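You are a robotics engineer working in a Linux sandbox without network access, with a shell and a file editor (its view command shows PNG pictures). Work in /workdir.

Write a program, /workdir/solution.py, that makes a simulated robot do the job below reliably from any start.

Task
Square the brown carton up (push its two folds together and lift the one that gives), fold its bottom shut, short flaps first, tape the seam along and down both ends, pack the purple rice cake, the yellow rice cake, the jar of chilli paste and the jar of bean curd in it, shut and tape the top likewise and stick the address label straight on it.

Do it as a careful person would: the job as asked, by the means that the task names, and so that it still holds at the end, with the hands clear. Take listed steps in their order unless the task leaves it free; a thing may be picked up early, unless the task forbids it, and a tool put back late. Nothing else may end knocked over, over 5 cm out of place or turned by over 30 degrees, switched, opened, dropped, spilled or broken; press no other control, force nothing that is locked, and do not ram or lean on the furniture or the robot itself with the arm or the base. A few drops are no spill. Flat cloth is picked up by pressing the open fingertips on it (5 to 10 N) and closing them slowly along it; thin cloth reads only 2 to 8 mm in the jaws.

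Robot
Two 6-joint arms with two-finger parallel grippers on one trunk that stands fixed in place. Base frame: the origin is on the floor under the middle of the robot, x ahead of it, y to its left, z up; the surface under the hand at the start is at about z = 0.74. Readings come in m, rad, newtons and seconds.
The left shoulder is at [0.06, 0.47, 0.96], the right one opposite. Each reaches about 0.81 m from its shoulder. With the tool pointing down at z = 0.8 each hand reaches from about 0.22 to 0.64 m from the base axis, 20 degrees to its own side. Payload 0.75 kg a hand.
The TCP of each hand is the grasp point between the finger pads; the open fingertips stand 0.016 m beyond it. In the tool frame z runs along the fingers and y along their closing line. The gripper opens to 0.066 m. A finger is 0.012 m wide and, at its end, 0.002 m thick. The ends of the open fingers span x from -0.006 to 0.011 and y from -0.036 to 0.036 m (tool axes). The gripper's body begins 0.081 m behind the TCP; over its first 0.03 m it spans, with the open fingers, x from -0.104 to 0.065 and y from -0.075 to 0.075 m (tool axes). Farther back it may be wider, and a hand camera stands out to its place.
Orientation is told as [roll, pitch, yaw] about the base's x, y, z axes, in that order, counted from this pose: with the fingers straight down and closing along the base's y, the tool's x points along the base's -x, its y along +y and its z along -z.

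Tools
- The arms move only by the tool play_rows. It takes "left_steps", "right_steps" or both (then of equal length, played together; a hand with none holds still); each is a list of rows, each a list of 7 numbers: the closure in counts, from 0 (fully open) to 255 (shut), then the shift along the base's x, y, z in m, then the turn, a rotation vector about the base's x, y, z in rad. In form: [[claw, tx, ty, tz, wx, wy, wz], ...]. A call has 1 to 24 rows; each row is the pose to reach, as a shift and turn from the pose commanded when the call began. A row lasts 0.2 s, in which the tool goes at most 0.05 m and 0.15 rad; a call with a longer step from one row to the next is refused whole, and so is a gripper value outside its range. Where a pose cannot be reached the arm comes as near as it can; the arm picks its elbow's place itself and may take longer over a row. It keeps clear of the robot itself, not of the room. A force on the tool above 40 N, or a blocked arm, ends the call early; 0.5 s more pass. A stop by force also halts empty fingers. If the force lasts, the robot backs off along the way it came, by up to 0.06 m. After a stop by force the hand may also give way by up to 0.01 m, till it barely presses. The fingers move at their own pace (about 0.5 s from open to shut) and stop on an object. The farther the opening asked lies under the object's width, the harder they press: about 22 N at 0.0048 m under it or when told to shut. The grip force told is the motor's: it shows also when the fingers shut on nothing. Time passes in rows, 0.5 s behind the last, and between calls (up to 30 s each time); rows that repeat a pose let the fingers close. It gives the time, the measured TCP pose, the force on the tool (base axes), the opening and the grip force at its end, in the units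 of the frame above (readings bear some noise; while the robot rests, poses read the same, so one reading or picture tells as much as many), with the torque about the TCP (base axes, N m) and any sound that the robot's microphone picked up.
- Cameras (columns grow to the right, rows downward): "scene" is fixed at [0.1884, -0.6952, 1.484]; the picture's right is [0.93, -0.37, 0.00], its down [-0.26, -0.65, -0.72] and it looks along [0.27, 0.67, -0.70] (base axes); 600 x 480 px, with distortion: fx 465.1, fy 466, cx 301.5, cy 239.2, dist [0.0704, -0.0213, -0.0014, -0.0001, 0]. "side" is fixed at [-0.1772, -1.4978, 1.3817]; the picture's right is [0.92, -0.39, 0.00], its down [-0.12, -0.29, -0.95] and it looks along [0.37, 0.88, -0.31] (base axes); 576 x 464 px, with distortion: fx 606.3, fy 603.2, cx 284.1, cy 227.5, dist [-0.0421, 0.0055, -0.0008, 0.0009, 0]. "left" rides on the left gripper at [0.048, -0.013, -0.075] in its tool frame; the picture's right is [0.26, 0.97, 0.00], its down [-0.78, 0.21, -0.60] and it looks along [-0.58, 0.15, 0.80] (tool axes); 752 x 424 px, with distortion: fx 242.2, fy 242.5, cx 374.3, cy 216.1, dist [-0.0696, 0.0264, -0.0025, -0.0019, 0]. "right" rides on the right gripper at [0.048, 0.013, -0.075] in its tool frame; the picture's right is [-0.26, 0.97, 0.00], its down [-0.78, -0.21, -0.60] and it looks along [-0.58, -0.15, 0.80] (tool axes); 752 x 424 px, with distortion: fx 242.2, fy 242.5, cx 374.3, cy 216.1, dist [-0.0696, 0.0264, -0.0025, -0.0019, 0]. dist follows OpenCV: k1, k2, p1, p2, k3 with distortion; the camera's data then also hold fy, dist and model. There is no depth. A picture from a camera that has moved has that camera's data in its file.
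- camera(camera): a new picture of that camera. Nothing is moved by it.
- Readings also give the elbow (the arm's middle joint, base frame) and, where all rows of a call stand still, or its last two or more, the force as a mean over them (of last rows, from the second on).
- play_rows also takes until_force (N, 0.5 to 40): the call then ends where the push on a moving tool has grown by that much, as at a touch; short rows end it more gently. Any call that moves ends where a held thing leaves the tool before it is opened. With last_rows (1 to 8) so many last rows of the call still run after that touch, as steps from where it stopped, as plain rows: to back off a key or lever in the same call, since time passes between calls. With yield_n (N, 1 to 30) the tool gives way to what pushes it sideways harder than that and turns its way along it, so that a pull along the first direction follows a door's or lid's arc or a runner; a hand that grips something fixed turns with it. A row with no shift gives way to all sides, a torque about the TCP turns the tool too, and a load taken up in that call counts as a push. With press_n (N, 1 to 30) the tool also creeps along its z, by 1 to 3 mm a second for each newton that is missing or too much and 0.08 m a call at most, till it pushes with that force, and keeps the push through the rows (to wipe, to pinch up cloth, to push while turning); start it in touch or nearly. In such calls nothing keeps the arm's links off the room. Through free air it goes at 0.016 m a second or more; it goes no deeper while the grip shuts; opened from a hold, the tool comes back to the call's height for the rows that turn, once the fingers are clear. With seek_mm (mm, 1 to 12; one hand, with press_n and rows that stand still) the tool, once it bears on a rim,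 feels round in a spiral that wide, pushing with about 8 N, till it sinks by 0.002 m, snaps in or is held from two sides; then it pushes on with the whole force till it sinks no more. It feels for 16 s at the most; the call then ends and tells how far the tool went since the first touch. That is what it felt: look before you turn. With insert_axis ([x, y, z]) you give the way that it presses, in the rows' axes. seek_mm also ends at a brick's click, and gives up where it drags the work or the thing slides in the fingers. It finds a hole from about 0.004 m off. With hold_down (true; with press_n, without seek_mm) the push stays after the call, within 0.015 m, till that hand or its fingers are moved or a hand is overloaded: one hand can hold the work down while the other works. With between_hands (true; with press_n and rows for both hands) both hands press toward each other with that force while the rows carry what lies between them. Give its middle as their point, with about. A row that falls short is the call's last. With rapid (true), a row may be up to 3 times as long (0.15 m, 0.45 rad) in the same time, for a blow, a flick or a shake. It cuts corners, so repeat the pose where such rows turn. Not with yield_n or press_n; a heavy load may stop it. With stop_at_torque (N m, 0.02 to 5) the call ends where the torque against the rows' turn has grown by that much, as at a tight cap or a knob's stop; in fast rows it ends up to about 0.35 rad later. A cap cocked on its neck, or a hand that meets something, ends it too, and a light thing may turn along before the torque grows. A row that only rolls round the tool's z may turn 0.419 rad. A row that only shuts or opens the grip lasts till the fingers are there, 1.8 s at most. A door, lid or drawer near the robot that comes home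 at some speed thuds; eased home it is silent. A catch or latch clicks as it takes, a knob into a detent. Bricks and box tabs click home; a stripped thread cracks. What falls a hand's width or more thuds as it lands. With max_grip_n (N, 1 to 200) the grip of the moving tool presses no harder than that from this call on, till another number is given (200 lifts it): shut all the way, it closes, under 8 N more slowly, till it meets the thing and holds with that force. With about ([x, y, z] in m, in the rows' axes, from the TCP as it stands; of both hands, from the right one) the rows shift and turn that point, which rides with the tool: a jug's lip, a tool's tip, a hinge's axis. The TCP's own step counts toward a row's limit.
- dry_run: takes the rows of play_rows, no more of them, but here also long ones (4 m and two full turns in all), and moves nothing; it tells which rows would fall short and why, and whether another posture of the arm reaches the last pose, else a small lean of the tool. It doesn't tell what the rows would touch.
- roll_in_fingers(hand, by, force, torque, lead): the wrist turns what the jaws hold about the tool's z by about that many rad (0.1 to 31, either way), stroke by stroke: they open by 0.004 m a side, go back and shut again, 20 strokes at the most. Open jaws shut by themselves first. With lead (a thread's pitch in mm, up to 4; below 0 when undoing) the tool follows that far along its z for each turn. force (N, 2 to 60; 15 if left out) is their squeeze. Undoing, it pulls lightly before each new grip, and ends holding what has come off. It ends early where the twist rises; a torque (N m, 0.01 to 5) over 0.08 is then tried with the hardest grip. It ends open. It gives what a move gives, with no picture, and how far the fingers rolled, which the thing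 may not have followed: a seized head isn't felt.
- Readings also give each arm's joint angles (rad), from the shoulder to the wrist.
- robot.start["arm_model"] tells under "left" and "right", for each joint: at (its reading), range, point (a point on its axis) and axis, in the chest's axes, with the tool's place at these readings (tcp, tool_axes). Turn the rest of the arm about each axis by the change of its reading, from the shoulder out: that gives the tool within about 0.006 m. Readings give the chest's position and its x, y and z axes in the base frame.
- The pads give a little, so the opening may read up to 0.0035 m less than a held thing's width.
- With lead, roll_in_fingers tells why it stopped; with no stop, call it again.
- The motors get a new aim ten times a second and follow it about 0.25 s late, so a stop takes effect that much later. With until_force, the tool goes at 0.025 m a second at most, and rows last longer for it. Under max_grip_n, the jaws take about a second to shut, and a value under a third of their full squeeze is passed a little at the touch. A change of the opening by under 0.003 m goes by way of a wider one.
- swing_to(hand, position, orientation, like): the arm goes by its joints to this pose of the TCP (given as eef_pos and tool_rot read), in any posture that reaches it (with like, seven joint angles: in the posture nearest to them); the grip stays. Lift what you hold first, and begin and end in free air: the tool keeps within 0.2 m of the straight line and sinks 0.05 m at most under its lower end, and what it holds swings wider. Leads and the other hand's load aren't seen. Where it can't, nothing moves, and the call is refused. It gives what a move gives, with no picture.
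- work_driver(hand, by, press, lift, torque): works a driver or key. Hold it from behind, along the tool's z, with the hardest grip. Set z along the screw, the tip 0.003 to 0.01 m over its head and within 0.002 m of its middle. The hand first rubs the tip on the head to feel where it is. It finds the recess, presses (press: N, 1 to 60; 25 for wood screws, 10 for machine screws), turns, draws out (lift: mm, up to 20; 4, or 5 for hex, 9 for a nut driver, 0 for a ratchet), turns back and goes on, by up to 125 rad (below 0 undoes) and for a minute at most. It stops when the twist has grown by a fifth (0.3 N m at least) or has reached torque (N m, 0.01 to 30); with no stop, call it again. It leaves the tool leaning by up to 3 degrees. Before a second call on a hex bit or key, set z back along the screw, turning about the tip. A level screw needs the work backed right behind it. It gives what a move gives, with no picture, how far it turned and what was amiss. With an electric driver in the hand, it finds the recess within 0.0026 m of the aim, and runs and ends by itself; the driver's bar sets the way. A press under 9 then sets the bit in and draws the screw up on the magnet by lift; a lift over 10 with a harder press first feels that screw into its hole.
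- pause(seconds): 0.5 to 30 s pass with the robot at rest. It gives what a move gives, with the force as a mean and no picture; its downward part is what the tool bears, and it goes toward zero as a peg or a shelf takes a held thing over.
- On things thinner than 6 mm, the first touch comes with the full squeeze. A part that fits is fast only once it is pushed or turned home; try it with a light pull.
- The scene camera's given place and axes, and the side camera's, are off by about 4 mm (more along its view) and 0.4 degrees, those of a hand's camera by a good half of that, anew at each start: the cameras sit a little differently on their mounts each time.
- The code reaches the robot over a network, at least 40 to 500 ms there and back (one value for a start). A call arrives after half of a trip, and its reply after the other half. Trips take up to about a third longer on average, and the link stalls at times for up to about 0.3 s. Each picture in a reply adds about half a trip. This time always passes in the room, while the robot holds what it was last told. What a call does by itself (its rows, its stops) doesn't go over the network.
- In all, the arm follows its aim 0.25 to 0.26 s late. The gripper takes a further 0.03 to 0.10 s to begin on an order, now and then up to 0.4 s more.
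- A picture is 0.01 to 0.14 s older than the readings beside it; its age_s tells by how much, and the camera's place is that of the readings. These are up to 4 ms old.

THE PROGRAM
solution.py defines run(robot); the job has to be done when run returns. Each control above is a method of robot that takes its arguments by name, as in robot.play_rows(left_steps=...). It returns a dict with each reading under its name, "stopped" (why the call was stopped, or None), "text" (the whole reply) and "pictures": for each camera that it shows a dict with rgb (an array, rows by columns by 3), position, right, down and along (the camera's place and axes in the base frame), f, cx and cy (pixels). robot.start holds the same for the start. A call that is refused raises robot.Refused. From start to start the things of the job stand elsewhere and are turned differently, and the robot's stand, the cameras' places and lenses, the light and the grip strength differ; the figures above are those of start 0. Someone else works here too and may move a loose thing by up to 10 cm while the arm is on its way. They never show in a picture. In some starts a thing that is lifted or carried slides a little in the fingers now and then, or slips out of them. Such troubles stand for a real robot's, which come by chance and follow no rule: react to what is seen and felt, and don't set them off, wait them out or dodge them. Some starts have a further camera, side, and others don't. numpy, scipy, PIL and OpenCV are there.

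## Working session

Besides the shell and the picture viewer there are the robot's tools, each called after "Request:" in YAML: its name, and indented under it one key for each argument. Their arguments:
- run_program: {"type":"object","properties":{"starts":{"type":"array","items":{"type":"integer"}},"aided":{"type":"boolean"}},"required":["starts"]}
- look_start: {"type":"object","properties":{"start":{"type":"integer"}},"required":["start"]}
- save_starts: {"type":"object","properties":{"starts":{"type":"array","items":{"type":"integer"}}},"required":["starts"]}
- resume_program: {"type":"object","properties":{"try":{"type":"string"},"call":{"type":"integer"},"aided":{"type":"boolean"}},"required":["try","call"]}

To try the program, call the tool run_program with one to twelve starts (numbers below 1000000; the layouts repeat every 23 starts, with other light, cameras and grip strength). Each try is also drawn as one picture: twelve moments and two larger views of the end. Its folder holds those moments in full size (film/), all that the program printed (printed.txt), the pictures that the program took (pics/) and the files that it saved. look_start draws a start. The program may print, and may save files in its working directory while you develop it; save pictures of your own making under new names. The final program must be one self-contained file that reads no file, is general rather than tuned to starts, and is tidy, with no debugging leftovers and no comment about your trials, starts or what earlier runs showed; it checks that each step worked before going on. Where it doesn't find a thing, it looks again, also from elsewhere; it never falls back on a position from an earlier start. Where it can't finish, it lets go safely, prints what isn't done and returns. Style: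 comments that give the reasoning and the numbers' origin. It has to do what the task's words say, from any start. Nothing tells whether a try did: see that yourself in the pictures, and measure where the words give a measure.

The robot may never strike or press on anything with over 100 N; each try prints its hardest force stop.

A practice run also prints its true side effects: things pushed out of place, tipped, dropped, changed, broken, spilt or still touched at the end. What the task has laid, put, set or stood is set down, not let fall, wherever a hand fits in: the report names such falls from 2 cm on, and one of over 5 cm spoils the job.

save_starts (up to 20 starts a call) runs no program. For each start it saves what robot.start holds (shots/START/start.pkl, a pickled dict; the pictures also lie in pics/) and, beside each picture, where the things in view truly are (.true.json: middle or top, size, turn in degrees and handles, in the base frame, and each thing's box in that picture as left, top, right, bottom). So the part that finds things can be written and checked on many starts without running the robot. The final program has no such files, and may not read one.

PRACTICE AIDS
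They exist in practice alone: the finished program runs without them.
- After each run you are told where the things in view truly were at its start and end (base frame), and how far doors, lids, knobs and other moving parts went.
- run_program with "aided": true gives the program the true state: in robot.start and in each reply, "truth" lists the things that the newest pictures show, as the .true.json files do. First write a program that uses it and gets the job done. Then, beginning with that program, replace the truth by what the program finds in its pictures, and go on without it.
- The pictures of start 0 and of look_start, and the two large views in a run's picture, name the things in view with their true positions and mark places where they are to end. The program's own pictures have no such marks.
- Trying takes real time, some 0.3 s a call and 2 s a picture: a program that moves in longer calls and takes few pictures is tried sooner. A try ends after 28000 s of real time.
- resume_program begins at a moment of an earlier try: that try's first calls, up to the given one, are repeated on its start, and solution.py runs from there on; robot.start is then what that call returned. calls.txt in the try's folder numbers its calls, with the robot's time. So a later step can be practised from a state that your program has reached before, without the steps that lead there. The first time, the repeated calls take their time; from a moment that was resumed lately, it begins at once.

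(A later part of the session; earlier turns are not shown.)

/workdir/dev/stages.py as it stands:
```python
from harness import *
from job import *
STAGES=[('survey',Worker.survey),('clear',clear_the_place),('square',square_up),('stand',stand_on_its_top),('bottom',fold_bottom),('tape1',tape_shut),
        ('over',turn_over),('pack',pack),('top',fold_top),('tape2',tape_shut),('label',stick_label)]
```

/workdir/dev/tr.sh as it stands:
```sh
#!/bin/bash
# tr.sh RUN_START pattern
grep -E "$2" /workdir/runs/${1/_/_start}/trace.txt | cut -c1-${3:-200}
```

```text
truly, parts that move: brown carton left bottom flap turns from 90 (shut) to 0 (open) degrees: 0 at the start, -3.2 to 152.5 on the way, 89.7 at the end; brown carton front bottom flap turns from 90 (shut) to 0 (open) degrees: 0 at the start, -61.4 to 90.3 on the way, 90 at the end; brown carton left wall turns from 90 (shut) to 0 (open) degrees: 2 at the start, 2 to 135 on the way, 89.3 at the end; brown carton back bottom flap turns from 90 (shut) to 0 (open) degrees: 0 at the start, -30 to 90.3 on the way, 90 at the end; brown carton right bottom flap turns from 90 (shut) to 0 (open) degrees: -0 at the start, -0 to 151.8 on the way, 89.7 at the end; brown carton back wall turns from 90 (shut) to 0 (open) degrees: 178 at the start, 45 to 178 on the way, 90.7 at the end; brown carton left top flap turns from 90 (shut) to 0 (open) degrees: 0 at the start, 0 to 104.4 on the way, 90 at the end; brown carton front top flap turns from 90 (shut) to 0 (open) degrees: 0 at the start, -52.9 to 90.3 on the way, 90.2 at the end
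survey@7 clear@29   62 find flat carton [  0.44  -0.12 -93.84] err 2,12,0 448/0.98
  73 find flat carton [  0.44  -0.12 -93.78] err 3,12,0 449/0.98
  84 find flat carton [  0.45  -0.12 -94.14] err 2,13,-0 450/0.98
square@114 stand@130  283    flaps start_short_flaps:134 ('8,-5', 0) 90 bbf=-13 bw=90 fbf=-30 lbf=77 ltf=0 lw=90 rbf=81 rtf=-0 rw=90
bottom@219 tape1@345 over@373 pack@445 top@474 1004 ! put_gun_back:110 stopped in row 22 (right hand): the held thing left the tool; the commanded pose is now the measured one
1004 (put_gun_back:110) the right hand lost what it held
1009 find tape gun NOT FOUND None
1011 find tape gun NOT FOUND None
1015 find tape gun NOT FOUND None
1019 find tape gun NOT FOUND None
1019 (find_again:279) the tape gun is nowhere to be seen
tape2@620 1063 label ('6,5,-2', array([-3.,  2., -6., -7.])) true ('25,42,61', 89, 36)
1066 label ('6,-1,-2', array([ 1., -1., -5., -7.])) true ('25,38,60', -88, 36)
1098 label ('6,3', array([1.])) true ('4,41,0', -89, 0)
label@668

start 70: the program ran to its end; ended at 1223 s after 646 calls; force stops 0; side effects: none; picture: runs/091_start70/film.png
truly, at the start (base frame, m): purple rice cake middle [0.335, 0.185, 0.758], turned -87.0 degrees; brown carton inside top [0.442, -0.001, 0.828], turned -104.0 degrees; yellow rice cake middle [0.326, 0.344, 0.758], turned 178.0 degrees; jar of chilli paste middle [0.465, 0.172, 0.769], turned -90.0 degrees; jar of bean curd middle [0.539, 0.163, 0.769], turned -117.0 degrees; address label middle [0.515, 0.285, 0.815], turned -90.0 degrees; label feeder middle [0.541, 0.285, 0.777], turned -90.0 degrees; brown carton back bottom flap middle [0.352, -0.154, 0.752], turned to 0.0 degrees (shut 90.0, open 0.0); brown carton front bottom flap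 middle [0.394, 0.011, 0.742], turned to 0.0 degrees (shut 90.0, open 0.0); brown carton right bottom flap middle [0.347, -0.189, 0.745], turned to -0.0 degrees (shut 90.0, open 0.0); brown carton left bottom flap middle [0.406, 0.044, 0.749], turned to 0.0 degrees (shut 90.0, open 0.0); brown carton back wall middle [0.447, -0.178, 0.752], turned to 178.0 degrees (shut 90.0, open 0.0); brown carton right wall middle [0.439, -0.213, 0.745], turned to 2.0 degrees (shut 90.0, open 0.0); brown carton left wall middle [0.498, 0.02, 0.749], turned to 2.0 degrees (shut 90.0, open 0.0); brown carton back top flap middle [0.543, -0.203, 0.752], turned to 0.0 degrees (shut 90.0, open 0.0); brown carton front top flap middle [0.585, -0.038, 0.742], turned to 0.0 degrees (shut 90.0, open 0.0)
truly, at the end (base frame, m): brown carton middle [0.369, -0.094, 0.797], turned 148.0 degrees; purple rice cake middle [0.355, -0.035, 0.765], turned -129.0 degrees; brown carton inside top [0.415, -0.02, 0.748], turned 148.0 degrees; yellow rice cake middle [0.401, 0.035, 0.765], turned -126.0 degrees; jar of chilli paste middle [0.455, -0.098, 0.776], turned 167.0 degrees; jar of bean curd middle [0.502, -0.021, 0.776], turned -158.0 degrees; address label middle [0.438, 0.009, 0.855], turned -122.0 degrees; red tape gun middle [0.432, -0.43, 0.769], turned 10.0 degrees; label feeder middle [0.541, 0.285, 0.777], turned -90.0 degrees; brown carton front top flap middle [0.391, -0.057, 0.853], turned to 90.2 degrees (shut 90.0, open 0.0); brown carton left top flap middle [0.48, -0.062, 0.849], turned to 90.0 degrees (shut 90.0, open 0.0); brown carton right top flap middle [0.347, 0.022, 0.849], turned to 90.0 degrees (shut 90.0, open 0.0)
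truly, parts that move: brown carton back bottom flap turns from 90 (shut) to 0 (open) degrees: 0 at the start, -31.7 to 90.4 on the way, 90 at the end; brown carton front bottom flap turns from 90 (shut) to 0 (open) degrees: 0 at the start, -64 to 90.5 on the way, 90 at the end; brown carton right bottom flap turns from 90 (shut) to 0 (open) degrees: -0 at the start, -0 to 151.6 on the way, 89.7 at the end; brown carton left bottom flap turns from 90 (shut) to 0 (open) degrees: 0 at the start, -1.8 to 158.4 on the way, 89.7 at the end; brown carton back wall turns from 90 (shut) to 0 (open) degrees: 178 at the start, 45 to 178 on the way, 90.8 at the end; brown carton right wall turns from 90 (shut) to 0 (open) degrees: 2 at the start, 2 to 135 on the way, 89.2 at the end; brown carton left wall turns from 90 (shut) to 0 (open) degrees: 2 at the start, 2 to 135 on the way, 89.2 at the end; brown carton back top flap turns from 90 (shut) to 0 (open) degrees: 0 at the start, -56.3 to 90.3 on the way, 90.3 at the end
survey@7 clear@38 square@104 stand@127  352    flaps start_short_flaps:134 ('8,2', -1) 90 bbf=-15 bw=89 fbf=-29 lbf=78 ltf=-0 lw=91 rbf=79 rtf=0 rw=91
 388 route of right short by 13 mm in ['fold_bottom', 'drag_by_flap']
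bottom@225  452 find tape gun [ 0.44 -0.42 15.11] err 14,7,6 129/0.89
 459 find tape gun [ 0.43 -0.42 16.26] err 7,13,7 136/0.99
tape1@350 over@373 pack@441 top@468  940 find tape gun [ 0.45 -0.42 15.93] err 12,9,6 128/0.90
 942 find tape gun [ 0.45 -0.42 15.61] err 9,9,6 104/0.79
 946 find tape gun [ 0.45 -0.42 16.64] err 7,13,7 125/0.97
tape2@604 1179 label ('7,9,9', array([-5.,  4., -6., -6.])) true ('28,44,70', 85, 35)
1182 label ('8,3,11', array([  1.,  -0.,  -4., -10.])) true ('29,43,70', -88, 35)
1217 label ('5,0', array([-0.])) true ('4,39,0', -90, 0)
label@646

start 75: the program ran to its end; ended at 1215 s after 722 calls; force stops 0; side effects: none; picture: runs/091_start75/film.png
truly, at the start (base frame, m): brown carton middle [0.483, -0.109, 0.742], turned -92.0 degrees; purple rice cake middle [0.363, 0.109, 0.758], turned -75.0 degrees; brown carton inside top [0.433, -0.107, 0.828], turned -92.0 degrees; yellow rice cake middle [0.479, 0.168, 0.758], turned 5.0 degrees; jar of chilli paste middle [0.44, 0.31, 0.769], turned -55.0 degrees; jar of bean curd middle [0.641, 0.131, 0.769], turned 177.0 degrees; address label middle [0.574, 0.273, 0.815], turned -105.0 degrees; brown carton left bottom flap middle [0.389, -0.07, 0.749], turned to 0.0 degrees (shut 90.0, open 0.0); brown carton front bottom flap middle [0.384, -0.105, 0.742], turned to 0.0 degrees (shut 90.0, open 0.0); brown carton left wall middle [0.484, -0.074, 0.749], turned to 2.0 degrees (shut 90.0, open 0.0); brown carton back bottom flap middle [0.378, -0.275, 0.752], turned to 0.0 degrees (shut 90.0, open 0.0); brown carton left top flap middle [0.579, -0.077, 0.749], turned to 0.0 degrees (shut 90.0, open 0.0); brown carton back wall middle [0.477, -0.279, 0.752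], turned to 178.0 degrees (shut 90.0, open 0.0); brown carton right bottom flap middle [0.381, -0.31, 0.745], turned to -0.0 degrees (shut 90.0, open 0.0); brown carton front top flap middle [0.582, -0.112, 0.742], turned to 0.0 degrees (shut 90.0, open 0.0); label feeder middle [0.599, 0.267, 0.777], turned -105.0 degrees
truly, at the end (base frame, m): brown carton middle [0.366, -0.087, 0.797], turned 150.0 degrees; purple rice cake middle [0.356, -0.025, 0.765], turned -124.0 degrees; brown carton inside top [0.41, -0.012, 0.748], turned 150.0 degrees; yellow rice cake middle [0.404, 0.036, 0.764], turned 58.0 degrees; jar of chilli paste middle [0.458, -0.095, 0.776], turned -71.0 degrees; jar of bean curd middle [0.5, -0.014, 0.776], turned 162.0 degrees; address label middle [0.438, 0.018, 0.855], turned -120.0 degrees; red tape gun middle [0.535, -0.501, 0.769], turned 9.0 degrees; brown carton front top flap middle [0.388, -0.05, 0.853], turned to 90.2 degrees (shut 90.0, open 0.0); brown carton right top flap middle [0.342, 0.028, 0.849], turned to 90.0 degrees (shut 90.0, open 0.0)
truly, parts that move: brown carton left bottom flap turns from 90 (shut) to 0 (open) degrees: 0 at the start, -4.1 to 157.4 on the way, 89.7 at the end; brown carton front bottom flap turns from 90 (shut) to 0 (open) degrees: 0 at the start, -62 to 90.4 on the way, 90 at the end; brown carton left wall turns from 90 (shut) to 0 (open) degrees: 2 at the start, 2 to 135 on the way, 89.4 at the end; brown carton back bottom flap turns from 90 (shut) to 0 (open) degrees: 0 at the start, -29.3 to 90.3 on the way, 90 at the end; brown carton left top flap turns from 90 (shut) to 0 (open) degrees: 0 at the start, -2.4 to 103.3 on the way, 90 at the end; brown carton back wall turns from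 90 (shut) to 0 (open) degrees: 178 at the start, 45 to 178 on the way, 90.6 at the end; brown carton right bottom flap turns from 90 (shut) to 0 (open) degrees: -0 at the start, -3.8 to 148.9 on the way, 89.7 at the end; brown carton front top flap turns from 90 (shut) to 0 (open) degrees: 0 at the start, -53.5 to 90.3 on the way, 90.2 at the end
survey@7 clear@33 square@101 stand@117  282    flaps start_short_flaps:134 ('10,-1', -2) 90 bbf=-13 bw=88 fbf=-27 lbf=71 ltf=0 lw=92 rbf=77 rtf=-0 rw=92
 317 route of right short by 14 mm in ['fold_bottom', 'drag_by_flap']
bottom@209  375 find tape gun [ 0.52 -0.48 12.74] err 1,13,5 92/0.79
 378 find tape gun [ 0.53 -0.49 12.8 ] err 8,11,5 110/0.84
 382 find tape gun [ 0.52 -0.48 13.81] err 1,15,6 122/0.87
tape1@342 over@389 pack@494 top@524  942 find tape gun [ 0.54 -0.49 13.72] err 6,12,5 111/0.89
 944 find tape gun [ 0.53 -0.49 13.75] err 2,13,5 86/0.78
 950 find tape gun [ 0.53 -0.49 15.13] err 1,17,6 130/0.92
tape2@673 1173 label ('6,7,-4', array([-0.,  2., -6., -5.])) true ('26,44,59', -89, 36)
1176 label ('10,-1,-1', array([ 1., -1., -5., -6.])) true ('29,35,62', -89, 36)
1210 label ('9,4', array([1.])) true ('10,42,0', 90, 0)
label@722
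```

```bash
cd /workdir; dev/tr.sh 091_57 '^ *(109|11[0-9]|12[0-3])[0-9] ' 170 | head -70; ls runs/091_start57/pics | tail -50 | grep png | tr '\n' ' '
```

```text
1090 #539 draw_tape:265 l p332.8,30.4,948.9 e-1,-1,1 F0,0,1 w66
1090 gap -5 true carton off 2,-15,0
1091 #541 draw_tape:267 l p331.5,26.5,921.2 e0,-1,2 F1,-1,1 w66
1093 #542 draw_tape:268 l p329.8,27.7,884.5 e-2,1,-3 F1,0,4 w66
1094 #543 hold:199 l p328.3,25.8,857.2 e-3,-1,0 F0,0,12 w65
1096 #544 hold:200 l p328.4,25.8,856.8 e-3,-1,1 F0,0,16 w65
1099 ! draw_tape:271 stopped in row 11 (right hand): the held thing left the tool; the commanded pose is now the measured one
1099 (draw_tape:271) the right hand lost what it held
1099 #545 draw_tape:271 r p551.4,-238.0,1051.5 e0,0,0 F4,1,0 w0
1099 FAILED in tape2  tape:317 tape:271
1099  l p322.9,28.4,875.3 e0,0,0 F-2,2,6 w66 | r p551.4,-238.0,1051.5 e0,0,0 F4,1,0 w0
1099 bbf=90 btf=88 bw=91 fbf=90 ftf=86 lbf=90 ltf=90 rtf=90 rw=89
1102 #549 let_go:14 l p323.0,28.0,876.7 e0,0,1 F-2,2,5 w66
1104 #550 let_go:14 l p296.0,40.7,979.6 e3,-4,7 F1,-1,-2 w66
1105 #551 let_go:14 r p547.8,-244.5,1066.8 e-3,-3,14 F2,1,1 w30
1108 #552 let_go:14 r p533.0,-257.7,1176.9 e-2,-3,19 F-3,-2,-3 w30
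1111 #553 stand_back:283 l p405.8,-15.4,845.9 e1,-9,11 F-1,0,-2 w66 | r p410.0,-6.6,857.2 e5,-1,23 F2,2,2 w66
1112 #554 stand_back:283 l p408.6,-8.4,841.9 e4,-2,7 F2,-2,2 w66
1113 #555 stand_back:283 r p406.9,-4.2,846.5 e2,2,12 F0,0,2 w66
1113 carton [ 0.405 -0.009] [-28.  -0.  90.  90.  52.  52.] 465/0.94 true u0 v-11 yaw1 tilt90 bbf=90 btf=53 bw=91 fbf=90 ftf=52 ltf=88 lw=89 rbf=90 rtf=88 rw=89
1113 carton [ 0.406 -0.007] [-28.  -0.  90.  90.  53.  54.] 626/0.90 true u1 v-13 yaw1 tilt90 bbf=90 btf=53 bw=91 fbf=90 ftf=52 ltf=88 lw=89 rbf=90 rtf=88 rw=89
1119 #559 find_again:276 r p549.3,-259.5,740.7 e1,-1,1 F-2,-1,-2 w66
1119 find tape gun NOT FOUND [  0.55   -0.399 160.   ]
1124 #562 find_again:276 r p401.1,-303.4,741.2 e1,-3,1 F2,0,1 w66
1124 find tape gun [  0.54  -0.39 135.67] err -9,13,-24 128/0.54
1133 #566 drag_gun_back:55 r p607.1,-423.0,854.7 e2,1,4 F-4,0,0 w60
1133 find tape gun NOT FOUND [  0.55   -0.399 160.   ]
1136 #568 drag_gun_back:59 r p606.7,-423.3,823.2 e1,1,2 F0,0,1 w60
1138 #569 drag_gun_back:60 r p606.1,-427.2,774.7 e1,-3,4 F0,0,3 w60
1139 #570 drag_gun_back:61 r p605.0,-426.7,772.4 e0,-3,1 F-1,0,3 w22
1148 #572 drag_gun_back:63 r p434.5,-362.1,774.1 e2,0,3 F2,2,0 w22
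1150 #573 drag_gun_back:65 r p430.8,-362.7,772.5 e-2,0,1 F1,2,0 w60
1151 #574 drag_gun_back:66 r p433.9,-361.0,851.6 e1,1,1 F1,0,-2 w60
1153 #575 find_again:276 r p433.5,-364.0,742.3 e-1,-2,2 F1,0,-1 w66
1153 find tape gun NOT FOUND [ 0.498 -0.379  0.   ]
1157 #578 find_again:276 r p399.2,-303.1,741.4 e-1,-3,1 F2,1,1 w66
1157 find tape gun NOT FOUND [ 0.498 -0.379  0.   ]
1162 #581 find_again:276 r p550.4,-98.7,744.0 e0,1,4 F-3,-4,-2 w66
1162 find tape gun [  0.5   -0.37 -17.84]  119/0.54
1170 #584 drag_gun_back:55 r p421.5,-364.0,851.7 e-2,2,1 F1,1,-1 w60
1170 find tape gun NOT FOUND [ 0.498 -0.379  0.   ]
1172 #586 drag_gun_back:59 r p421.5,-364.4,820.8 e-2,1,0 F1,0,0 w60
1174 #587 drag_gun_back:60 r p419.0,-365.5,768.8 e-4,0,-2 F-1,0,0 w60
1176 #588 drag_gun_back:61 r p419.3,-367.1,768.3 e-4,-1,-3 F0,0,1 w22
1180 #589 drag_gun_back:63 r p428.1,-363.2,769.3 e-5,-1,-2 F0,1,-2 w22
1181 #590 drag_gun_back:65 r p429.2,-362.2,771.0 e-3,0,0 F1,0,-1 w60
1183 #591 drag_gun_back:66 r p433.3,-361.0,852.6 e1,1,2 F0,0,-1 w60
1190 #593 find_again:276 r p429.4,-362.1,742.8 e1,1,3 F0,-1,-2 w66
1190 find tape gun NOT FOUND [ 0.508 -0.387 -1.   ]
1194 #596 find_again:276 r p397.6,-299.5,741.7 e-2,0,2 F2,1,2 w66
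1194 find tape gun NOT FOUND [ 0.508 -0.387 -1.   ]
1199 #599 find_again:276 r p548.0,-99.7,740.3 e-2,0,0 F-2,-1,-2 w66
1199 find tape gun NOT FOUND None
1204 #602 find_again:276 r p302.1,-50.7,740.3 e2,-1,0 F2,2,1 w66
1204 find tape gun NOT FOUND None
1204 (find_again:279) the tape gun is nowhere to be seen
1204 FAILED in tape2  tape:316 tape:72 tape:48 eyes:279
1204  l p406.3,-7.3,844.5 e2,-1,10 F0,0,0 w66 | r p302.1,-50.7,740.3 e2,-1,0 F2,2,1 w66
1204 bbf=90 btf=53 bw=91 fbf=90 ftf=52 ltf=88 rbf=90 rtf=88 rw=89
1209 #608 let_go:14 l p315.4,112.5,1078.6 e1,1,1 F1,0,-1 w66
1211 #609 let_go:14 l p306.8,128.1,1182.3 e0,1,-2 F-2,2,-2 w66
1213 #610 let_go:14 r p227.9,-114.0,1034.0 e0,0,1 F0,3,1 w66
1215 #611 let_go:14 r p227.2,-119.3,1144.3 e2,-2,1 F-1,-3,-2 w66
1217 #612 stand_back:283 l p406.8,-3.0,833.4 e1,4,-1 F2,-1,1 w66 | r p406.5,-9.2,834.1 e1,-2,0 F2,3,1 w66
1217 carton [ 0.405 -0.009] [-28.  -0.  90.  90.  52.  52.] 492/0.95 true u1 v-11 yaw1 tilt90 btf=53 bw=91 fbf=90 ftf=52 ltf=88 lw=89 rbf=90 rtf=88 rw=89
1217 carton [ 0.405 -0.007] [-28.  -0.  90.  90.  53.  54.] 636/0.90 true u2 v-13 yaw1 tilt90 btf=53 bw=91 fbf=90 ftf=52 ltf=88 lw=89 rbf=90 rtf=88 rw=89
1223 #616 find_again:276 r p430.1,-362.4,743.2 e2,1,3 F2,1,1 w66
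1223 find tape gun NOT FOUND [ 0.508 -0.387 -1.   ]
1226 #619 find_again:276 r p400.7,-301.9,742.3 e1,-2,2 F2,1,1 w66
1226 find tape gun NOT FOUND [ 0.508 -0.387 -1.   ]
635_scene.png 636_right.png 638_scene.png 639_right.png 641_scene.png 642_right.png 644_scene.png 645_right.png 646_scene.png 647_left.png 648_right.png 654_scene.png 655_left.png 656_right.png 658_scene.png 659_right.png 661_scene.png 662_right.png 664_scene.png 665_right.png 667_scene.png 668_right.png 669_scene.png 670_left.png 671_right.png 
```

```bash
cd /workdir && dev/tr.sh 091_61 '^ *(5[7-9]|6[0-2])[0-9] ' 170 | head -40; ls runs/091_start61/pics | tail -50 | grep png | tr '\n' ' '; echo; dev/tr.sh 091_69 '^ *(99|100|101)[0-9] ' 170 | head -30; cat dev/show.py
```

```text
 570 #337 take_gun:86 r p434.6,-454.4,768.0 e1,2,-1 F-2,-1,2 w60
 574 #338 take_gun:87 r p435.7,-454.8,767.4 e2,1,-2 F-1,0,2 w24
 576 #339 take_gun:95 r p448.0,-452.9,827.4 e0,5,-2 F2,0,-6 w22
 577 #340 take_gun:96 r p448.0,-453.0,828.4 e0,4,-1 F2,-1,-8 w22
 579 #341 take_gun:97 r p474.5,-454.6,868.2 e1,5,-1 F0,0,-7 w22
 588 ! take_gun:98 stopped in row 19 (right hand): the held thing left the tool; the commanded pose is now the measured one
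 588 (take_gun:98) the right hand lost what it held
 588 #343 take_gun:98 r p425.0,-435.8,1002.5 e0,0,0 F1,-2,0 w0
 588 FAILED in tape1  tape:316 tape:98
 588  l p293.4,49.7,1154.0 e0,0,0 F0,0,0 w66 | r p425.0,-435.8,1002.5 e0,0,0 F1,-2,0 w0
 588 bbf=53 bw=92 fbf=53 ftf=-1 lbf=92 lw=88 rbf=91 rw=88
 590 #347 let_go:14 l p293.2,50.2,1154.1 e0,1,0 F0,-1,1 w66
 593 #348 let_go:14 l p285.4,66.8,1272.5 e0,2,12 F0,0,-2 w66
 594 #349 let_go:14 r p426.5,-431.4,1002.4 e2,4,0 F0,0,0 w30
 596 #350 let_go:14 r p428.6,-429.8,1120.7 e5,6,8 F-3,0,-2 w30
 600 #351 stand_back:283 l p385.7,-71.6,927.5 e2,-4,11 F0,-1,2 w66 | r p383.3,-61.8,925.3 e0,6,8 F1,1,0 w66
 600 #352 stand_back:283 l p384.2,-68.4,919.6 e1,0,3 F0,0,1 w66
 601 #353 stand_back:283 r p384.7,-67.5,919.7 e1,1,3 F2,2,2 w66
 601 carton [ 0.382 -0.074] [-29.   3.  90.  90.  52.  52.] 498/0.94 true u-2 v-5 yaw0 tilt90 bbf=53 bw=92 fbf=53 ftf=-1 lbf=92 ltf=0 lw=88 rbf=91 rw=88
 601 carton [ 0.383 -0.069] [-29.   3.  90.  90.  53.  54.] 689/0.90 true u-1 v-9 yaw0 tilt90 bbf=53 bw=92 fbf=53 ftf=-1 lbf=92 ltf=0 lw=88 rbf=91 rw=88
 607 #357 find_again:276 r p379.1,-444.5,742.3 e3,-1,2 F2,1,1 w66
 607 find tape gun NOT FOUND [  0.449  -0.513 137.   ]
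 610 #360 find_again:276 r p402.8,-300.5,739.5 e3,-1,-1 F-1,-2,-2 w66
 610 find tape gun NOT FOUND [  0.449  -0.513 137.   ]
 615 #363 find_again:276 r p553.1,-102.4,741.7 e3,-2,2 F1,0,0 w66
 615 find tape gun NOT FOUND None
 621 #366 find_again:276 r p306.1,-52.4,740.2 e6,-2,0 F2,2,0 w66
 621 find tape gun NOT FOUND None
 621 (find_again:279) the tape gun is nowhere to be seen
 621 FAILED in tape1  tape:316 tape:72 tape:48 eyes:279
 621  l p383.3,-66.9,915.0 e0,1,-2 F0,1,0 w66 | r p306.1,-52.4,740.2 e6,-2,0 F2,2,0 w66
 621 bbf=53 bw=92 fbf=53 ftf=-1 lbf=92 ltf=0 lw=88 rbf=91 rw=88
 625 #372 let_go:14 l p293.5,49.5,1149.7 e0,0,0 F1,-2,1 w66
 627 #373 let_go:14 l p286.3,64.4,1259.0 e0,0,2 F2,-4,4 w66
 628 #374 let_go:14 r p232.0,-114.5,1033.1 e2,-1,0 F-1,-3,-2 w66
392_scene.png 393_right.png 395_scene.png 396_right.png 398_scene.png 399_right.png 401_scene.png 402_right.png 403_scene.png 404_left.png 405_right.png 411_scene.png 412_left.png 413_right.png 415_scene.png 416_right.png 418_scene.png 419_right.png 421_scene.png 422_right.png 424_scene.png 425_right.png 426_scene.png 427_left.png 428_right.png 
 992 #592 lay_near_wall:262 r p277.4,89.6,904.9 e3,0,0 F0,-5,-6 w22
 994 #593 draw_tape:279 r p249.3,-71.3,955.6 e2,0,1 F0,2,-3 w22 | l p457.9,28.4,932.1 e-1,0,-5 F0,0,-2 w66
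 998 #594 put_gun_back:109 r p420.0,-439.5,998.0 e0,1,-2 F0,0,-3 w22
1004 ! put_gun_back:110 stopped in row 22 (right hand): the held thing left the tool; the commanded pose is now the measured one
1004 (put_gun_back:110) the right hand lost what it held
1004 #595 put_gun_back:110 r p417.7,-440.5,995.9 e0,0,0 F-2,0,-1 w0
1008 #596 find_again:276 r p417.1,-384.8,745.9 e1,5,6 F2,-1,1 w66
1009 #597 find_again:276 r p414.5,-387.8,740.1 e-2,2,0 F2,0,1 w66
1009 find tape gun NOT FOUND None
1011 #600 find_again:276 r p397.6,-300.4,739.4 e-2,0,-1 F-2,-1,-2 w66
1011 find tape gun NOT FOUND None
1015 #603 find_again:276 r p546.0,-101.4,740.0 e-4,-1,0 F-3,-4,-3 w66
1015 find tape gun NOT FOUND None
1019 #606 find_again:276 r p297.0,-51.7,737.2 e-3,-2,-3 F1,4,2 w66
1019 find tape gun NOT FOUND None
1019 (find_again:279) the tape gun is nowhere to be seen
#!/usr/bin/env python3
"""show.py RUN_START pattern [n0 n1] [-c classes]: montage of a run's pictures"""
import sys,glob,os; sys.path[:0]=['/workdir/dev']
from vis import *
import argparse
ap=argparse.ArgumentParser(); ap.add_argument('run'); ap.add_argument('n',nargs='*'); ap.add_argument('-c',type=int,default=3); ap.add_argument('-s',type=float,default=0.65); ap.add_argument('-k',action='store_true'); a=ap.parse_args()
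d=glob.glob('/workdir/runs/%s'%a.run.replace('_','_start'))[0]; fs=sorted(glob.glob(d+'/pics/*.png'),key=lambda f:int(os.path.basename(f).split('_')[0]))
if not a.n: print(' '.join(os.path.basename(f)[:-4].replace('_left','l').replace('_right','r').replace('_scene','s') for f in fs)); sys.exit()
sel=[]
for n in a.n:
    if ':' in n: sel+=fs[slice(*[int(x) if x else None for x in n.replace('m','-').split(':')])]
    else: sel+=[f for f in fs if int(os.path.basename(f).split('_')[0])==int(n)]
ims=[]
for f in sel:
    name=f.split('_')[-1]; first=[g for g in fs if g.endswith(name)][0]; v=run_view(f,colour_cast(cam.load(first)['rgb']))
    for k in (False,True)[:1+a.k]:
        im=np.ascontiguousarray(draw(v,classes=k)); cv2.putText(im,os.path.basename(f)[:-4],(4,18),0,0.6,(255,0,255),2); ims.append(im)
sheet(ims,a.c,a.s)
```

```bash
cd /workdir && python3 dev/show.py 091_57 | tr ' ' '\n' | awk '$1+0>575 && $1+0<640' | tr '\n' ' '; python3 dev/show.py 091_61 | tr ' ' '\n' | awk '$1+0>365 && $1+0<400' | tr '\n' ' '; for r in 091_57 091_61 091_69; do echo; dev/tr.sh $r 'take_gun:(87|95|98)|put_gun_back:110|draw_tape:27[19]' 120; done; grep -n "left the tool" runs/091_start57/calls.txt runs/091_start61/calls.txt | cut -c1-200
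```

```text
580l 587s 588l 589r 597s 598l 599r 601s 602r 604s 605r 608r 617s 618r 620s 621r 623s 624r 626r 635s 636r 638s 639r 367r 378s 379l 380r 388s 389l 390r 392s 393r 395s 396r 398s 399r 
 512 #260 take_gun:87 r p457.2,-361.3,769.8 e3,1,1 F-1,-1,1 w24
 514 #261 take_gun:95 r p468.1,-361.0,828.9 e-1,0,0 F2,1,-7 w22
 526 #265 take_gun:98 r p419.2,-441.4,1000.6 e-1,-1,1 F-1,0,-4 w22
 541 #274 draw_tape:271 r p540.1,-142.0,974.2 e3,3,2 F-5,-2,-7 w22
 676 #357 draw_tape:279 r p238.3,-125.0,1036.5 e2,1,0 F0,2,-2 w22 | l p445.7,-23.5,1018.8 e2,0,-1 F2,-1,0 w66
 691 #360 put_gun_back:110 r p495.5,-359.3,868.9 e1,2,0 F0,0,-3 w22
1072 #533 take_gun:87 r p465.8,-363.1,769.2 e1,0,0 F-1,-1,0 w22
1074 #534 take_gun:95 r p477.3,-358.0,828.9 e0,-1,0 F2,0,-6 w22
1087 #538 take_gun:98 r p418.6,-440.0,999.4 e-1,0,-1 F-1,0,-5 w22
1099 ! draw_tape:271 stopped in row 11 (right hand): the held thing left the tool; the commanded pose is now the measure
1099 (draw_tape:271) the right hand lost what it held
1099 #545 draw_tape:271 r p551.4,-238.0,1051.5 e0,0,0 F4,1,0 w0

 574 #338 take_gun:87 r p435.7,-454.8,767.4 e2,1,-2 F-1,0,2 w24
 576 #339 take_gun:95 r p448.0,-452.9,827.4 e0,5,-2 F2,0,-6 w22
 588 ! take_gun:98 stopped in row 19 (right hand): the held thing left the tool; the commanded pose is now the measured 
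 588 (take_gun:98) the right hand lost what it held
 588 #343 take_gun:98 r p425.0,-435.8,1002.5 e0,0,0 F1,-2,0 w0

 395 #233 take_gun:87 r p410.8,-492.2,766.8 e0,0,-2 F-2,0,1 w22
 397 #234 take_gun:95 r p423.1,-489.6,827.1 e-1,-1,-2 F2,0,-5 w22
 409 #238 take_gun:98 r p420.1,-435.3,999.4 e0,5,-1 F-1,0,-4 w22
 419 #245 draw_tape:271 r p534.4,-136.9,973.8 e0,3,2 F-5,-4,-8 w22
 529 #327 draw_tape:279 r p227.9,-138.1,1035.3 e-3,4,-2 F0,3,-2 w22 | l p432.5,-28.8,1015.6 e-2,0,-4 F-1,-1,-3 w66
 542 #330 put_gun_back:110 r p449.3,-483.1,867.1 e0,0,-2 F0,-1,-3 w22
 854 #492 take_gun:87 r p420.6,-492.5,767.1 e0,1,-2 F-1,1,-1 w22
 856 #493 take_gun:95 r p433.7,-488.7,830.3 e0,1,1 F2,-1,-6 w22
 868 #497 take_gun:98 r p421.7,-432.6,1000.2 e2,7,0 F-2,0,-5 w22
 881 #507 draw_tape:271 r p551.1,-98.0,890.2 e-3,1,1 F-5,-3,-7 w22
 994 #593 draw_tape:279 r p249.3,-71.3,955.6 e2,0,1 F0,2,-3 w22 | l p457.9,28.4,932.1 e-1,0,-5 F0,0,-2 w66
1004 ! put_gun_back:110 stopped in row 22 (right hand): the held thing left the tool; the commanded pose is now the meas
1004 (put_gun_back:110) the right hand lost what it held
1004 #595 put_gun_back:110 r p417.7,-440.5,995.9 e0,0,0 F-2,0,-1 w0
```

```bash
cd /workdir && grep -l "right hand lost" runs/0[6-9]*/printed.txt | while read f; do echo $f $(grep -h "right hand lost" $f | head -3 | tr '\n' ' '); done; echo; grep -h "left hand lost" runs/0[6-9]*/printed.txt | wc -l;  for r in 085 088 089 091; do echo $r $(grep -c "take_gun:9[0-9] " runs/${r}_*/trace.txt | awk -F: '{s+=$2} END{print s}'); done; grep -il "left the tool" runs/0[6-9]*/printed.txt | tr '\n' ' '
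```

```text
runs/072_start1/printed.txt 420 (lay_far_wall:141) the right hand lost what it held
runs/072_start4/printed.txt 909 (take_gun:56) the right hand lost what it held
runs/073_start2/printed.txt 378 (take_gun:56) the right hand lost what it held
runs/073_start9/printed.txt 311 (take_gun:56) the right hand lost what it held
runs/076_start1/printed.txt 526 (put_gun_back:69) the right hand lost what it held
runs/080_start17/printed.txt 432 (take_gun:56) the right hand lost what it held 483 (take_gun:56) the right hand lost what it held
runs/080_start21/printed.txt 361 (take_gun:58) the right hand lost what it held
runs/084_start27/printed.txt 1023 (let_go:14) the right hand lost what it held
runs/088_start41/printed.txt 554 (take_gun:59) the right hand lost what it held
runs/088_start43/printed.txt pack@378 top@409 964 (put_gun_back:70) the right hand lost what it held
runs/088_start51/printed.txt 580 (put_gun_back:70) the right hand lost what it held
runs/091_start57/printed.txt 1099 (draw_tape:271) the right hand lost what it held
runs/091_start61/printed.txt 588 (take_gun:98) the right hand lost what it held
runs/091_start69/printed.txt 1004 (put_gun_back:110) the right hand lost what it held

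15
085 0
088 0
089 48
091 97
runs/069_start1/printed.txt runs/069_start3/printed.txt runs/071_start4/printed.txt runs/072_start1/printed.txt runs/072_start4/printed.txt runs/073_start2/printed.txt runs/073_start9/printed.txt runs/074_start2/printed.txt runs/076_start1/printed.txt runs/076_start5/printed.txt runs/077_start1/printed.txt runs/080_start17/printed.txt runs/080_start21/printed.txt runs/084_start27/printed.txt runs/084_start30/printed.txt runs/085_start48/printed.txt runs/085_start53/printed.txt runs/088_start36/printed.txt runs/088_start41/printed.txt runs/088_start43/printed.txt runs/088_start49/printed.txt runs/088_start51/printed.txt runs/089_start43/printed.txt runs/089_start47/printed.txt runs/091_start57/printed.txt runs/091_start59/printed.txt runs/091_start61/printed.txt runs/091_start64/printed.txt runs/091_start69/printed.txt 
```

```bash
cd /workdir && python3 dev/show.py 091_57 602 605 608 618 -c 2 -s 0.9 && cp pics/t.png pics/t1.png && python3 dev/show.py 091_61 392 393 396 367 -c 2 -s 0.9; sed -n '365,375p' runs/091_start61/calls.txt | cut -c1-260
```

```text
(764, 1354, 3)
(864, 1354, 3)
365 615.2 s camera
366 620.6 s play_rows
367 620.8 s camera
368 621.1 s camera
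369 622.6 s camera
370 622.9 s camera
371 623.2 s camera
372 624.6 s play_rows
373 627.0 s play_rows
374 628.3 s play_rows
375 630.6 s play_rows
```

View /workdir/pics/t1.png

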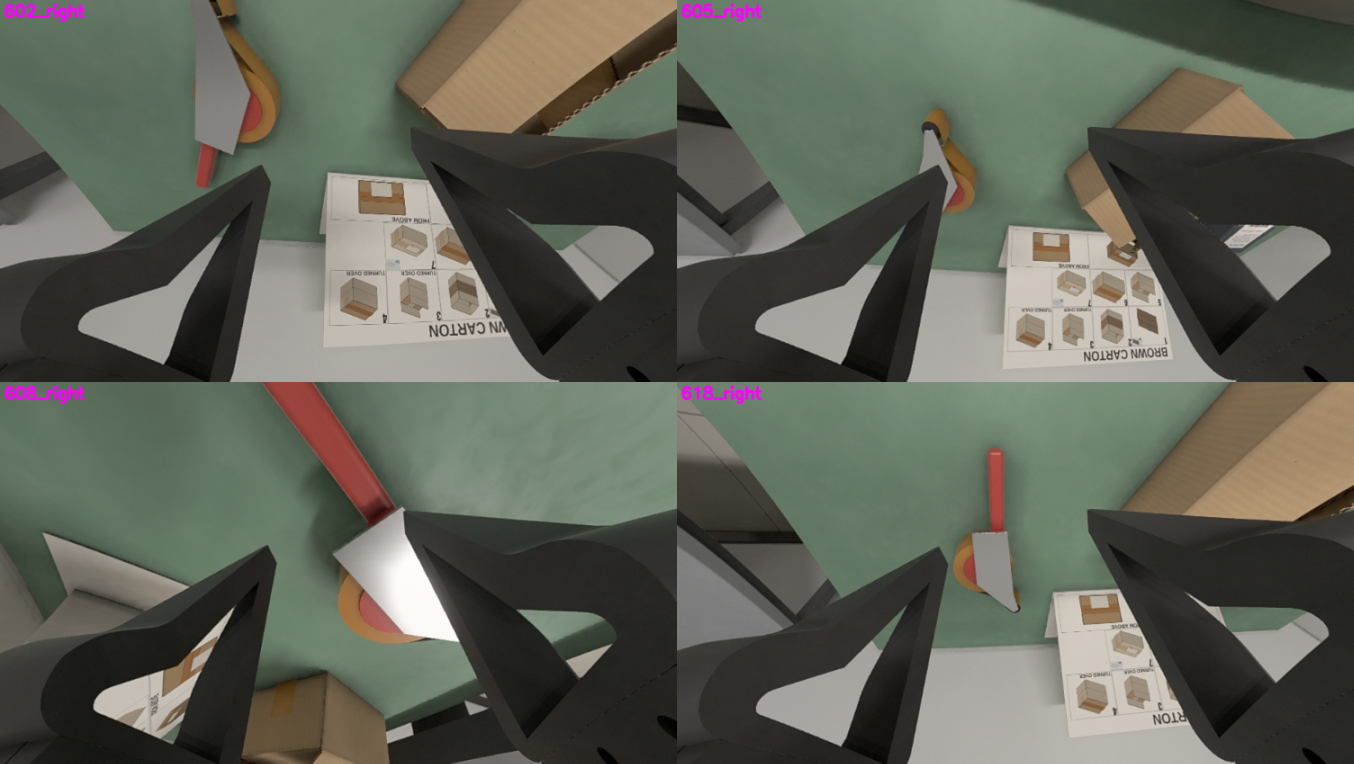

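View /workdir/pics/t.png

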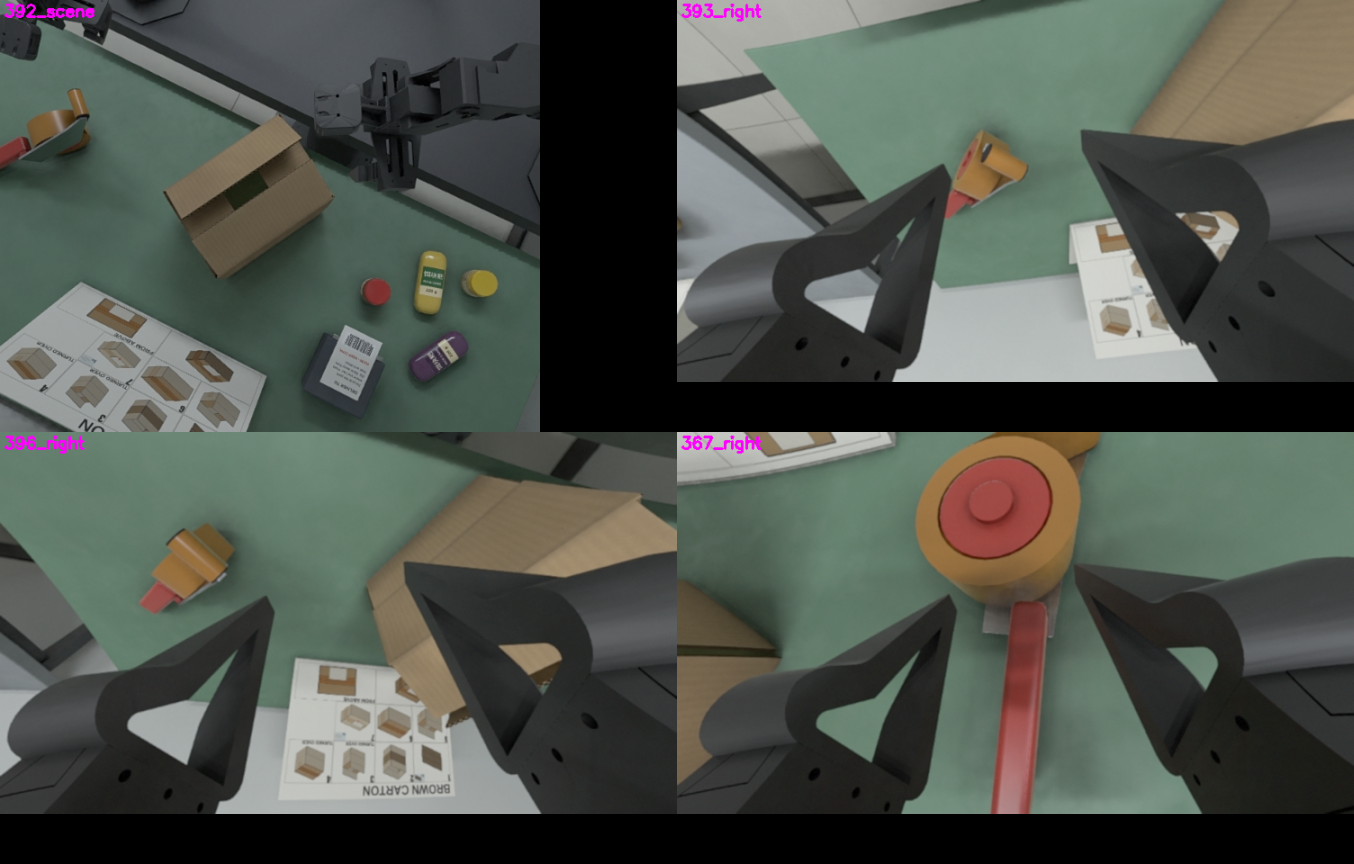

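```bash
cd /workdir && dev/tr.sh 091_60 '^ *(4[4-8])[0-9] ' 200 | grep -v "let_go" | head -48; cat dev/watch.py | head -60
```

```text
 441 #245 take_gun:97 r p520.6,-511.7,869.4 e1,0,0 F-1,-1,-6 w22
 451 #247 take_gun:98 r p422.5,-439.3,1001.5 e3,1,2 F-1,0,-4 w22
 453 #248 draw_tape:265 l p268.1,-92.3,1028.0 e-1,0,-2 F1,0,1 w66
 453 gap -1 true carton off -5,-2,0
 454 #250 draw_tape:267 l p268.9,-92.9,1001.8 e0,1,0 F0,0,1 w66
 455 #251 draw_tape:268 l p267.9,-91.4,963.9 e-1,2,-6 F1,0,4 w66
 457 #252 hold:199 l p267.8,-91.1,938.2 e-1,2,-2 F-1,2,10 w65
 458 #253 hold:200 l p267.5,-91.5,937.8 e-1,2,0 F0,3,17 w65
 461 #254 draw_tape:271 r p484.3,-206.5,969.4 e0,0,-3 F-4,-3,-6 w22
 462 #255 draw_tape:273 r p485.4,-206.1,969.8 e1,1,-2 F-4,-3,-6 w22
 462 align moved 7,0,10 left over -1,1,1 true ('170,0,44', 8)
 465 #258 lay_far_wall:212 r p480.0,-203.7,888.0 e2,-2,-1 F-6,-1,-5 w22
 466 #259 lay_far_wall:213 l p267.8,-92.1,937.4 e-1,1,-1 F-5,6,17 w65
 468    true roll_on_wall:204 ('139,4,-49', array([-2., -3.]), -17) w23.9 ('294,-206,881', 90) 
 468 #261 roll_on_wall:204 r p455.6,-186.1,888.1 e-3,5,-1 F11,-3,-5 w24
 469    true roll_on_wall:204 ('140,-3,-51', array([ 2., -2.]), -15) w25.3 ('294,-206,881', 90) 
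 469 #263 roll_on_wall:204 r p450.3,-183.4,889.6 e-4,5,1 F12,-2,-3 w25
 470    true roll_on_wall:204 ('140,-8,-54', array([ 5., -1.]), -13) w26.4 ('294,-206,881', 90) 
 470 #265 roll_on_wall:204 r p445.2,-180.9,889.3 e-4,5,0 F12,-2,-4 w26
 471    true roll_on_wall:204 ('139,-15,-56', array([ 9., -0.]), -11) w27.6 ('294,-207,881', 90) 
 471 #267 roll_on_wall:204 r p439.3,-177.2,890.3 e-5,6,1 F11,-2,-4 w28
 472    true roll_on_wall:204 ('139,-16,-56', array([8., 0.]), -11) w28.6 ('294,-207,881', 90) 
 472 #269 roll_on_wall:204 r p436.9,-177.2,890.6 e-1,2,2 F12,-2,-3 w29
 475    true roll_on_wall:205 ('138,-20,-15', array([10.,  1.]), -10) w29.3 ('294,-207,881', 90) 
 475 #271 roll_on_wall:205 r p434.4,-177.8,932.3 e-2,1,-2 F6,-4,-7 w29
 477 #272 lay_far_wall:215 r p412.1,-158.2,959.2 e-24,20,4 F-1,0,-7 w22
 478 #273 lay_far_wall:216 r p435.3,-180.7,972.6 e-1,-2,-4 F1,1,-5 w22 | l p267.1,-93.6,937.4 e-1,0,-1 F-1,3,16 w65
 480 #274 lay_far_wall:212 r p482.5,-192.3,914.5 e-2,-1,1 F-7,0,-6 w22
 481 #275 lay_far_wall:213 l p267.5,-93.6,937.4 e-1,0,-1 F-6,2,17 w65
 483    true roll_on_wall:204 ('140,-14,-37', array([12.,  1.]), -16) w26.3 ('294,-207,881', 90) 
 483 #277 roll_on_wall:204 r p451.4,-169.7,912.6 e-13,11,0 F10,-2,-4 w26
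 484    true roll_on_wall:204 ('140,-21,-41', array([12.,  2.]), -13) w28.8 ('294,-207,881', 90) 
 484 #279 roll_on_wall:204 r p441.8,-166.0,912.7 e-8,6,0 F14,-3,-3 w29
 486    true roll_on_wall:204 ('138,-24,-42', array([12.,  3.]), -11) w31.0 ('294,-207,881', 90) 
 486 #281 roll_on_wall:204 r p435.3,-161.5,913.4 e-6,6,0 F13,-3,-2 w31
 487    true roll_on_wall:204 ('138,-24,-45', array([12.,  4.]), -9) w33.1 ('294,-207,881', 90) 
 487 #283 roll_on_wall:204 r p429.5,-157.4,913.6 e-5,6,1 F13,-3,-2 w33
 488    true roll_on_wall:204 ('141,-23,-50', array([9., 5.]), -7) w34.9 ('293,-207,881', 90) 
 488 #285 roll_on_wall:204 r p422.9,-155.3,912.4 e-5,5,-1 F13,-3,-2 w35
 488 (roll_on_wall:204) a hand finds nothing to bear on
 488 FAILED in tape1  tape:317 tape:276 tape:214 tape:204
 488  l p267.2,-93.6,937.5 e-1,0,0 F-4,2,17 w66 | r p422.9,-155.3,912.4 e-5,5,-1 F13,-3,-2 w35
 488 bbf=87 bw=92 fbf=90 ftf=4 lbf=96 ltf=-0 lw=88 rbf=92
"""extra logging against the truth"""
from stages import *
import tape, harness
def watch(stroke=True,flaps=False):
    al=tape.Stroke.align
    def align(s,w,rolling=False):
        lk=w.look; got=[]; w.look=lambda *a: got.append(lk(*a)) or got[-1]
        pre=dict(carton=copy.deepcopy(w.carton),p=w.right.p,R=w.right.R,point=w.right.goal.point,in_hand=s.in_hand.copy(),rolling=rolling,lp=w.left.p,lR=w.left.R)
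        try: return align2(s,w,rolling)
        finally:
            del w.look; P=true_carton(w)
            dump('align',dict(pre,views=[slim(v) for v in got[0]],gun=true_gun(w),true=P and P.values,angles=angles()))
    def align2(s,w,rolling=False):
        r0=s.roller.copy(); here=lambda: w.right.point(w.right.goal.point+s.roller-r0); before=here(); r=al(s,w,rolling); t=true_roller(w)
        loc=lambda p: w.carton.place.local(p)-Z*w.carton.rim
        trace('align'+'R'*rolling,'moved',mm(loc(here())-loc(before)),'left over',t and mm(t[0]-loc(here())),'true',t and (mm(t[0]),t[2])); return r
    gb=tape.gap_between_flaps
    def gap(view,carton):
        r=gb(view,carton); P=true_carton(type('W',(),dict(carton=carton))); trace('gap',mm([r]),'true carton off',P and mm(carton.place.local(P.at(-0.08))-vec(-0.08,0,0))); return r
    tape.gap_between_flaps=gap
    tape.Stroke.align=align
    bs=tape.bare_spots
    def bare(w):
        b=bs(w); (log if b else trace)('bare',[mm(x) for x in b]); return b
    tape.bare_spots=bare
    mv=Robot.move
    def watched(w,paths,**k):
        r=mv(w,paths,**k); c=caller()
        if stroke and c.startswith(('lay_','roll_on')) and w.right in listed(paths) and w.right.goal.push.any() and traceback.extract_stack()[-2].name!='bear' and not c.startswith('lay_far'):
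            w.look(); t=true_roller(w); trace('   true',c,t and (mm(t[0]),t[1].round(),t[2]),'w%.1f'%(w.right.width*1e3),now('brown carton') and (mm(now('brown carton')['centre']),now('brown carton')['tilt']),'')
        if c.startswith('start_short') and (k.get('hold') or flaps):
            w.look(); P=true_carton(w); log('   flaps',c,P and (mm(w.carton.place.local(P.centre)[:2]),round(wrap(P.yaw-w.carton.place.yaw,180))),(now('brown carton') or {}).get('tilt'),angles())
        return r
    Robot.move=watched
    import label
    sl=label.see_label
    def see(w,shape,spread,views):
        r=sl(w,shape,spread,views); t=now('address label'); P=true_carton(w)
        log('label',None if r is None else (mm(r[:3] if len(r)>3 else r[:2]),(r[3:] if len(r)>3 else r[2:]).round()),'true',t and P and (mm(P.local(vec(*t['centre']))-Z*w.carton.rim),round(wrap(t['yaw']-P.yaw,180)),t['tilt'])); return r
    label.see_label=see
```

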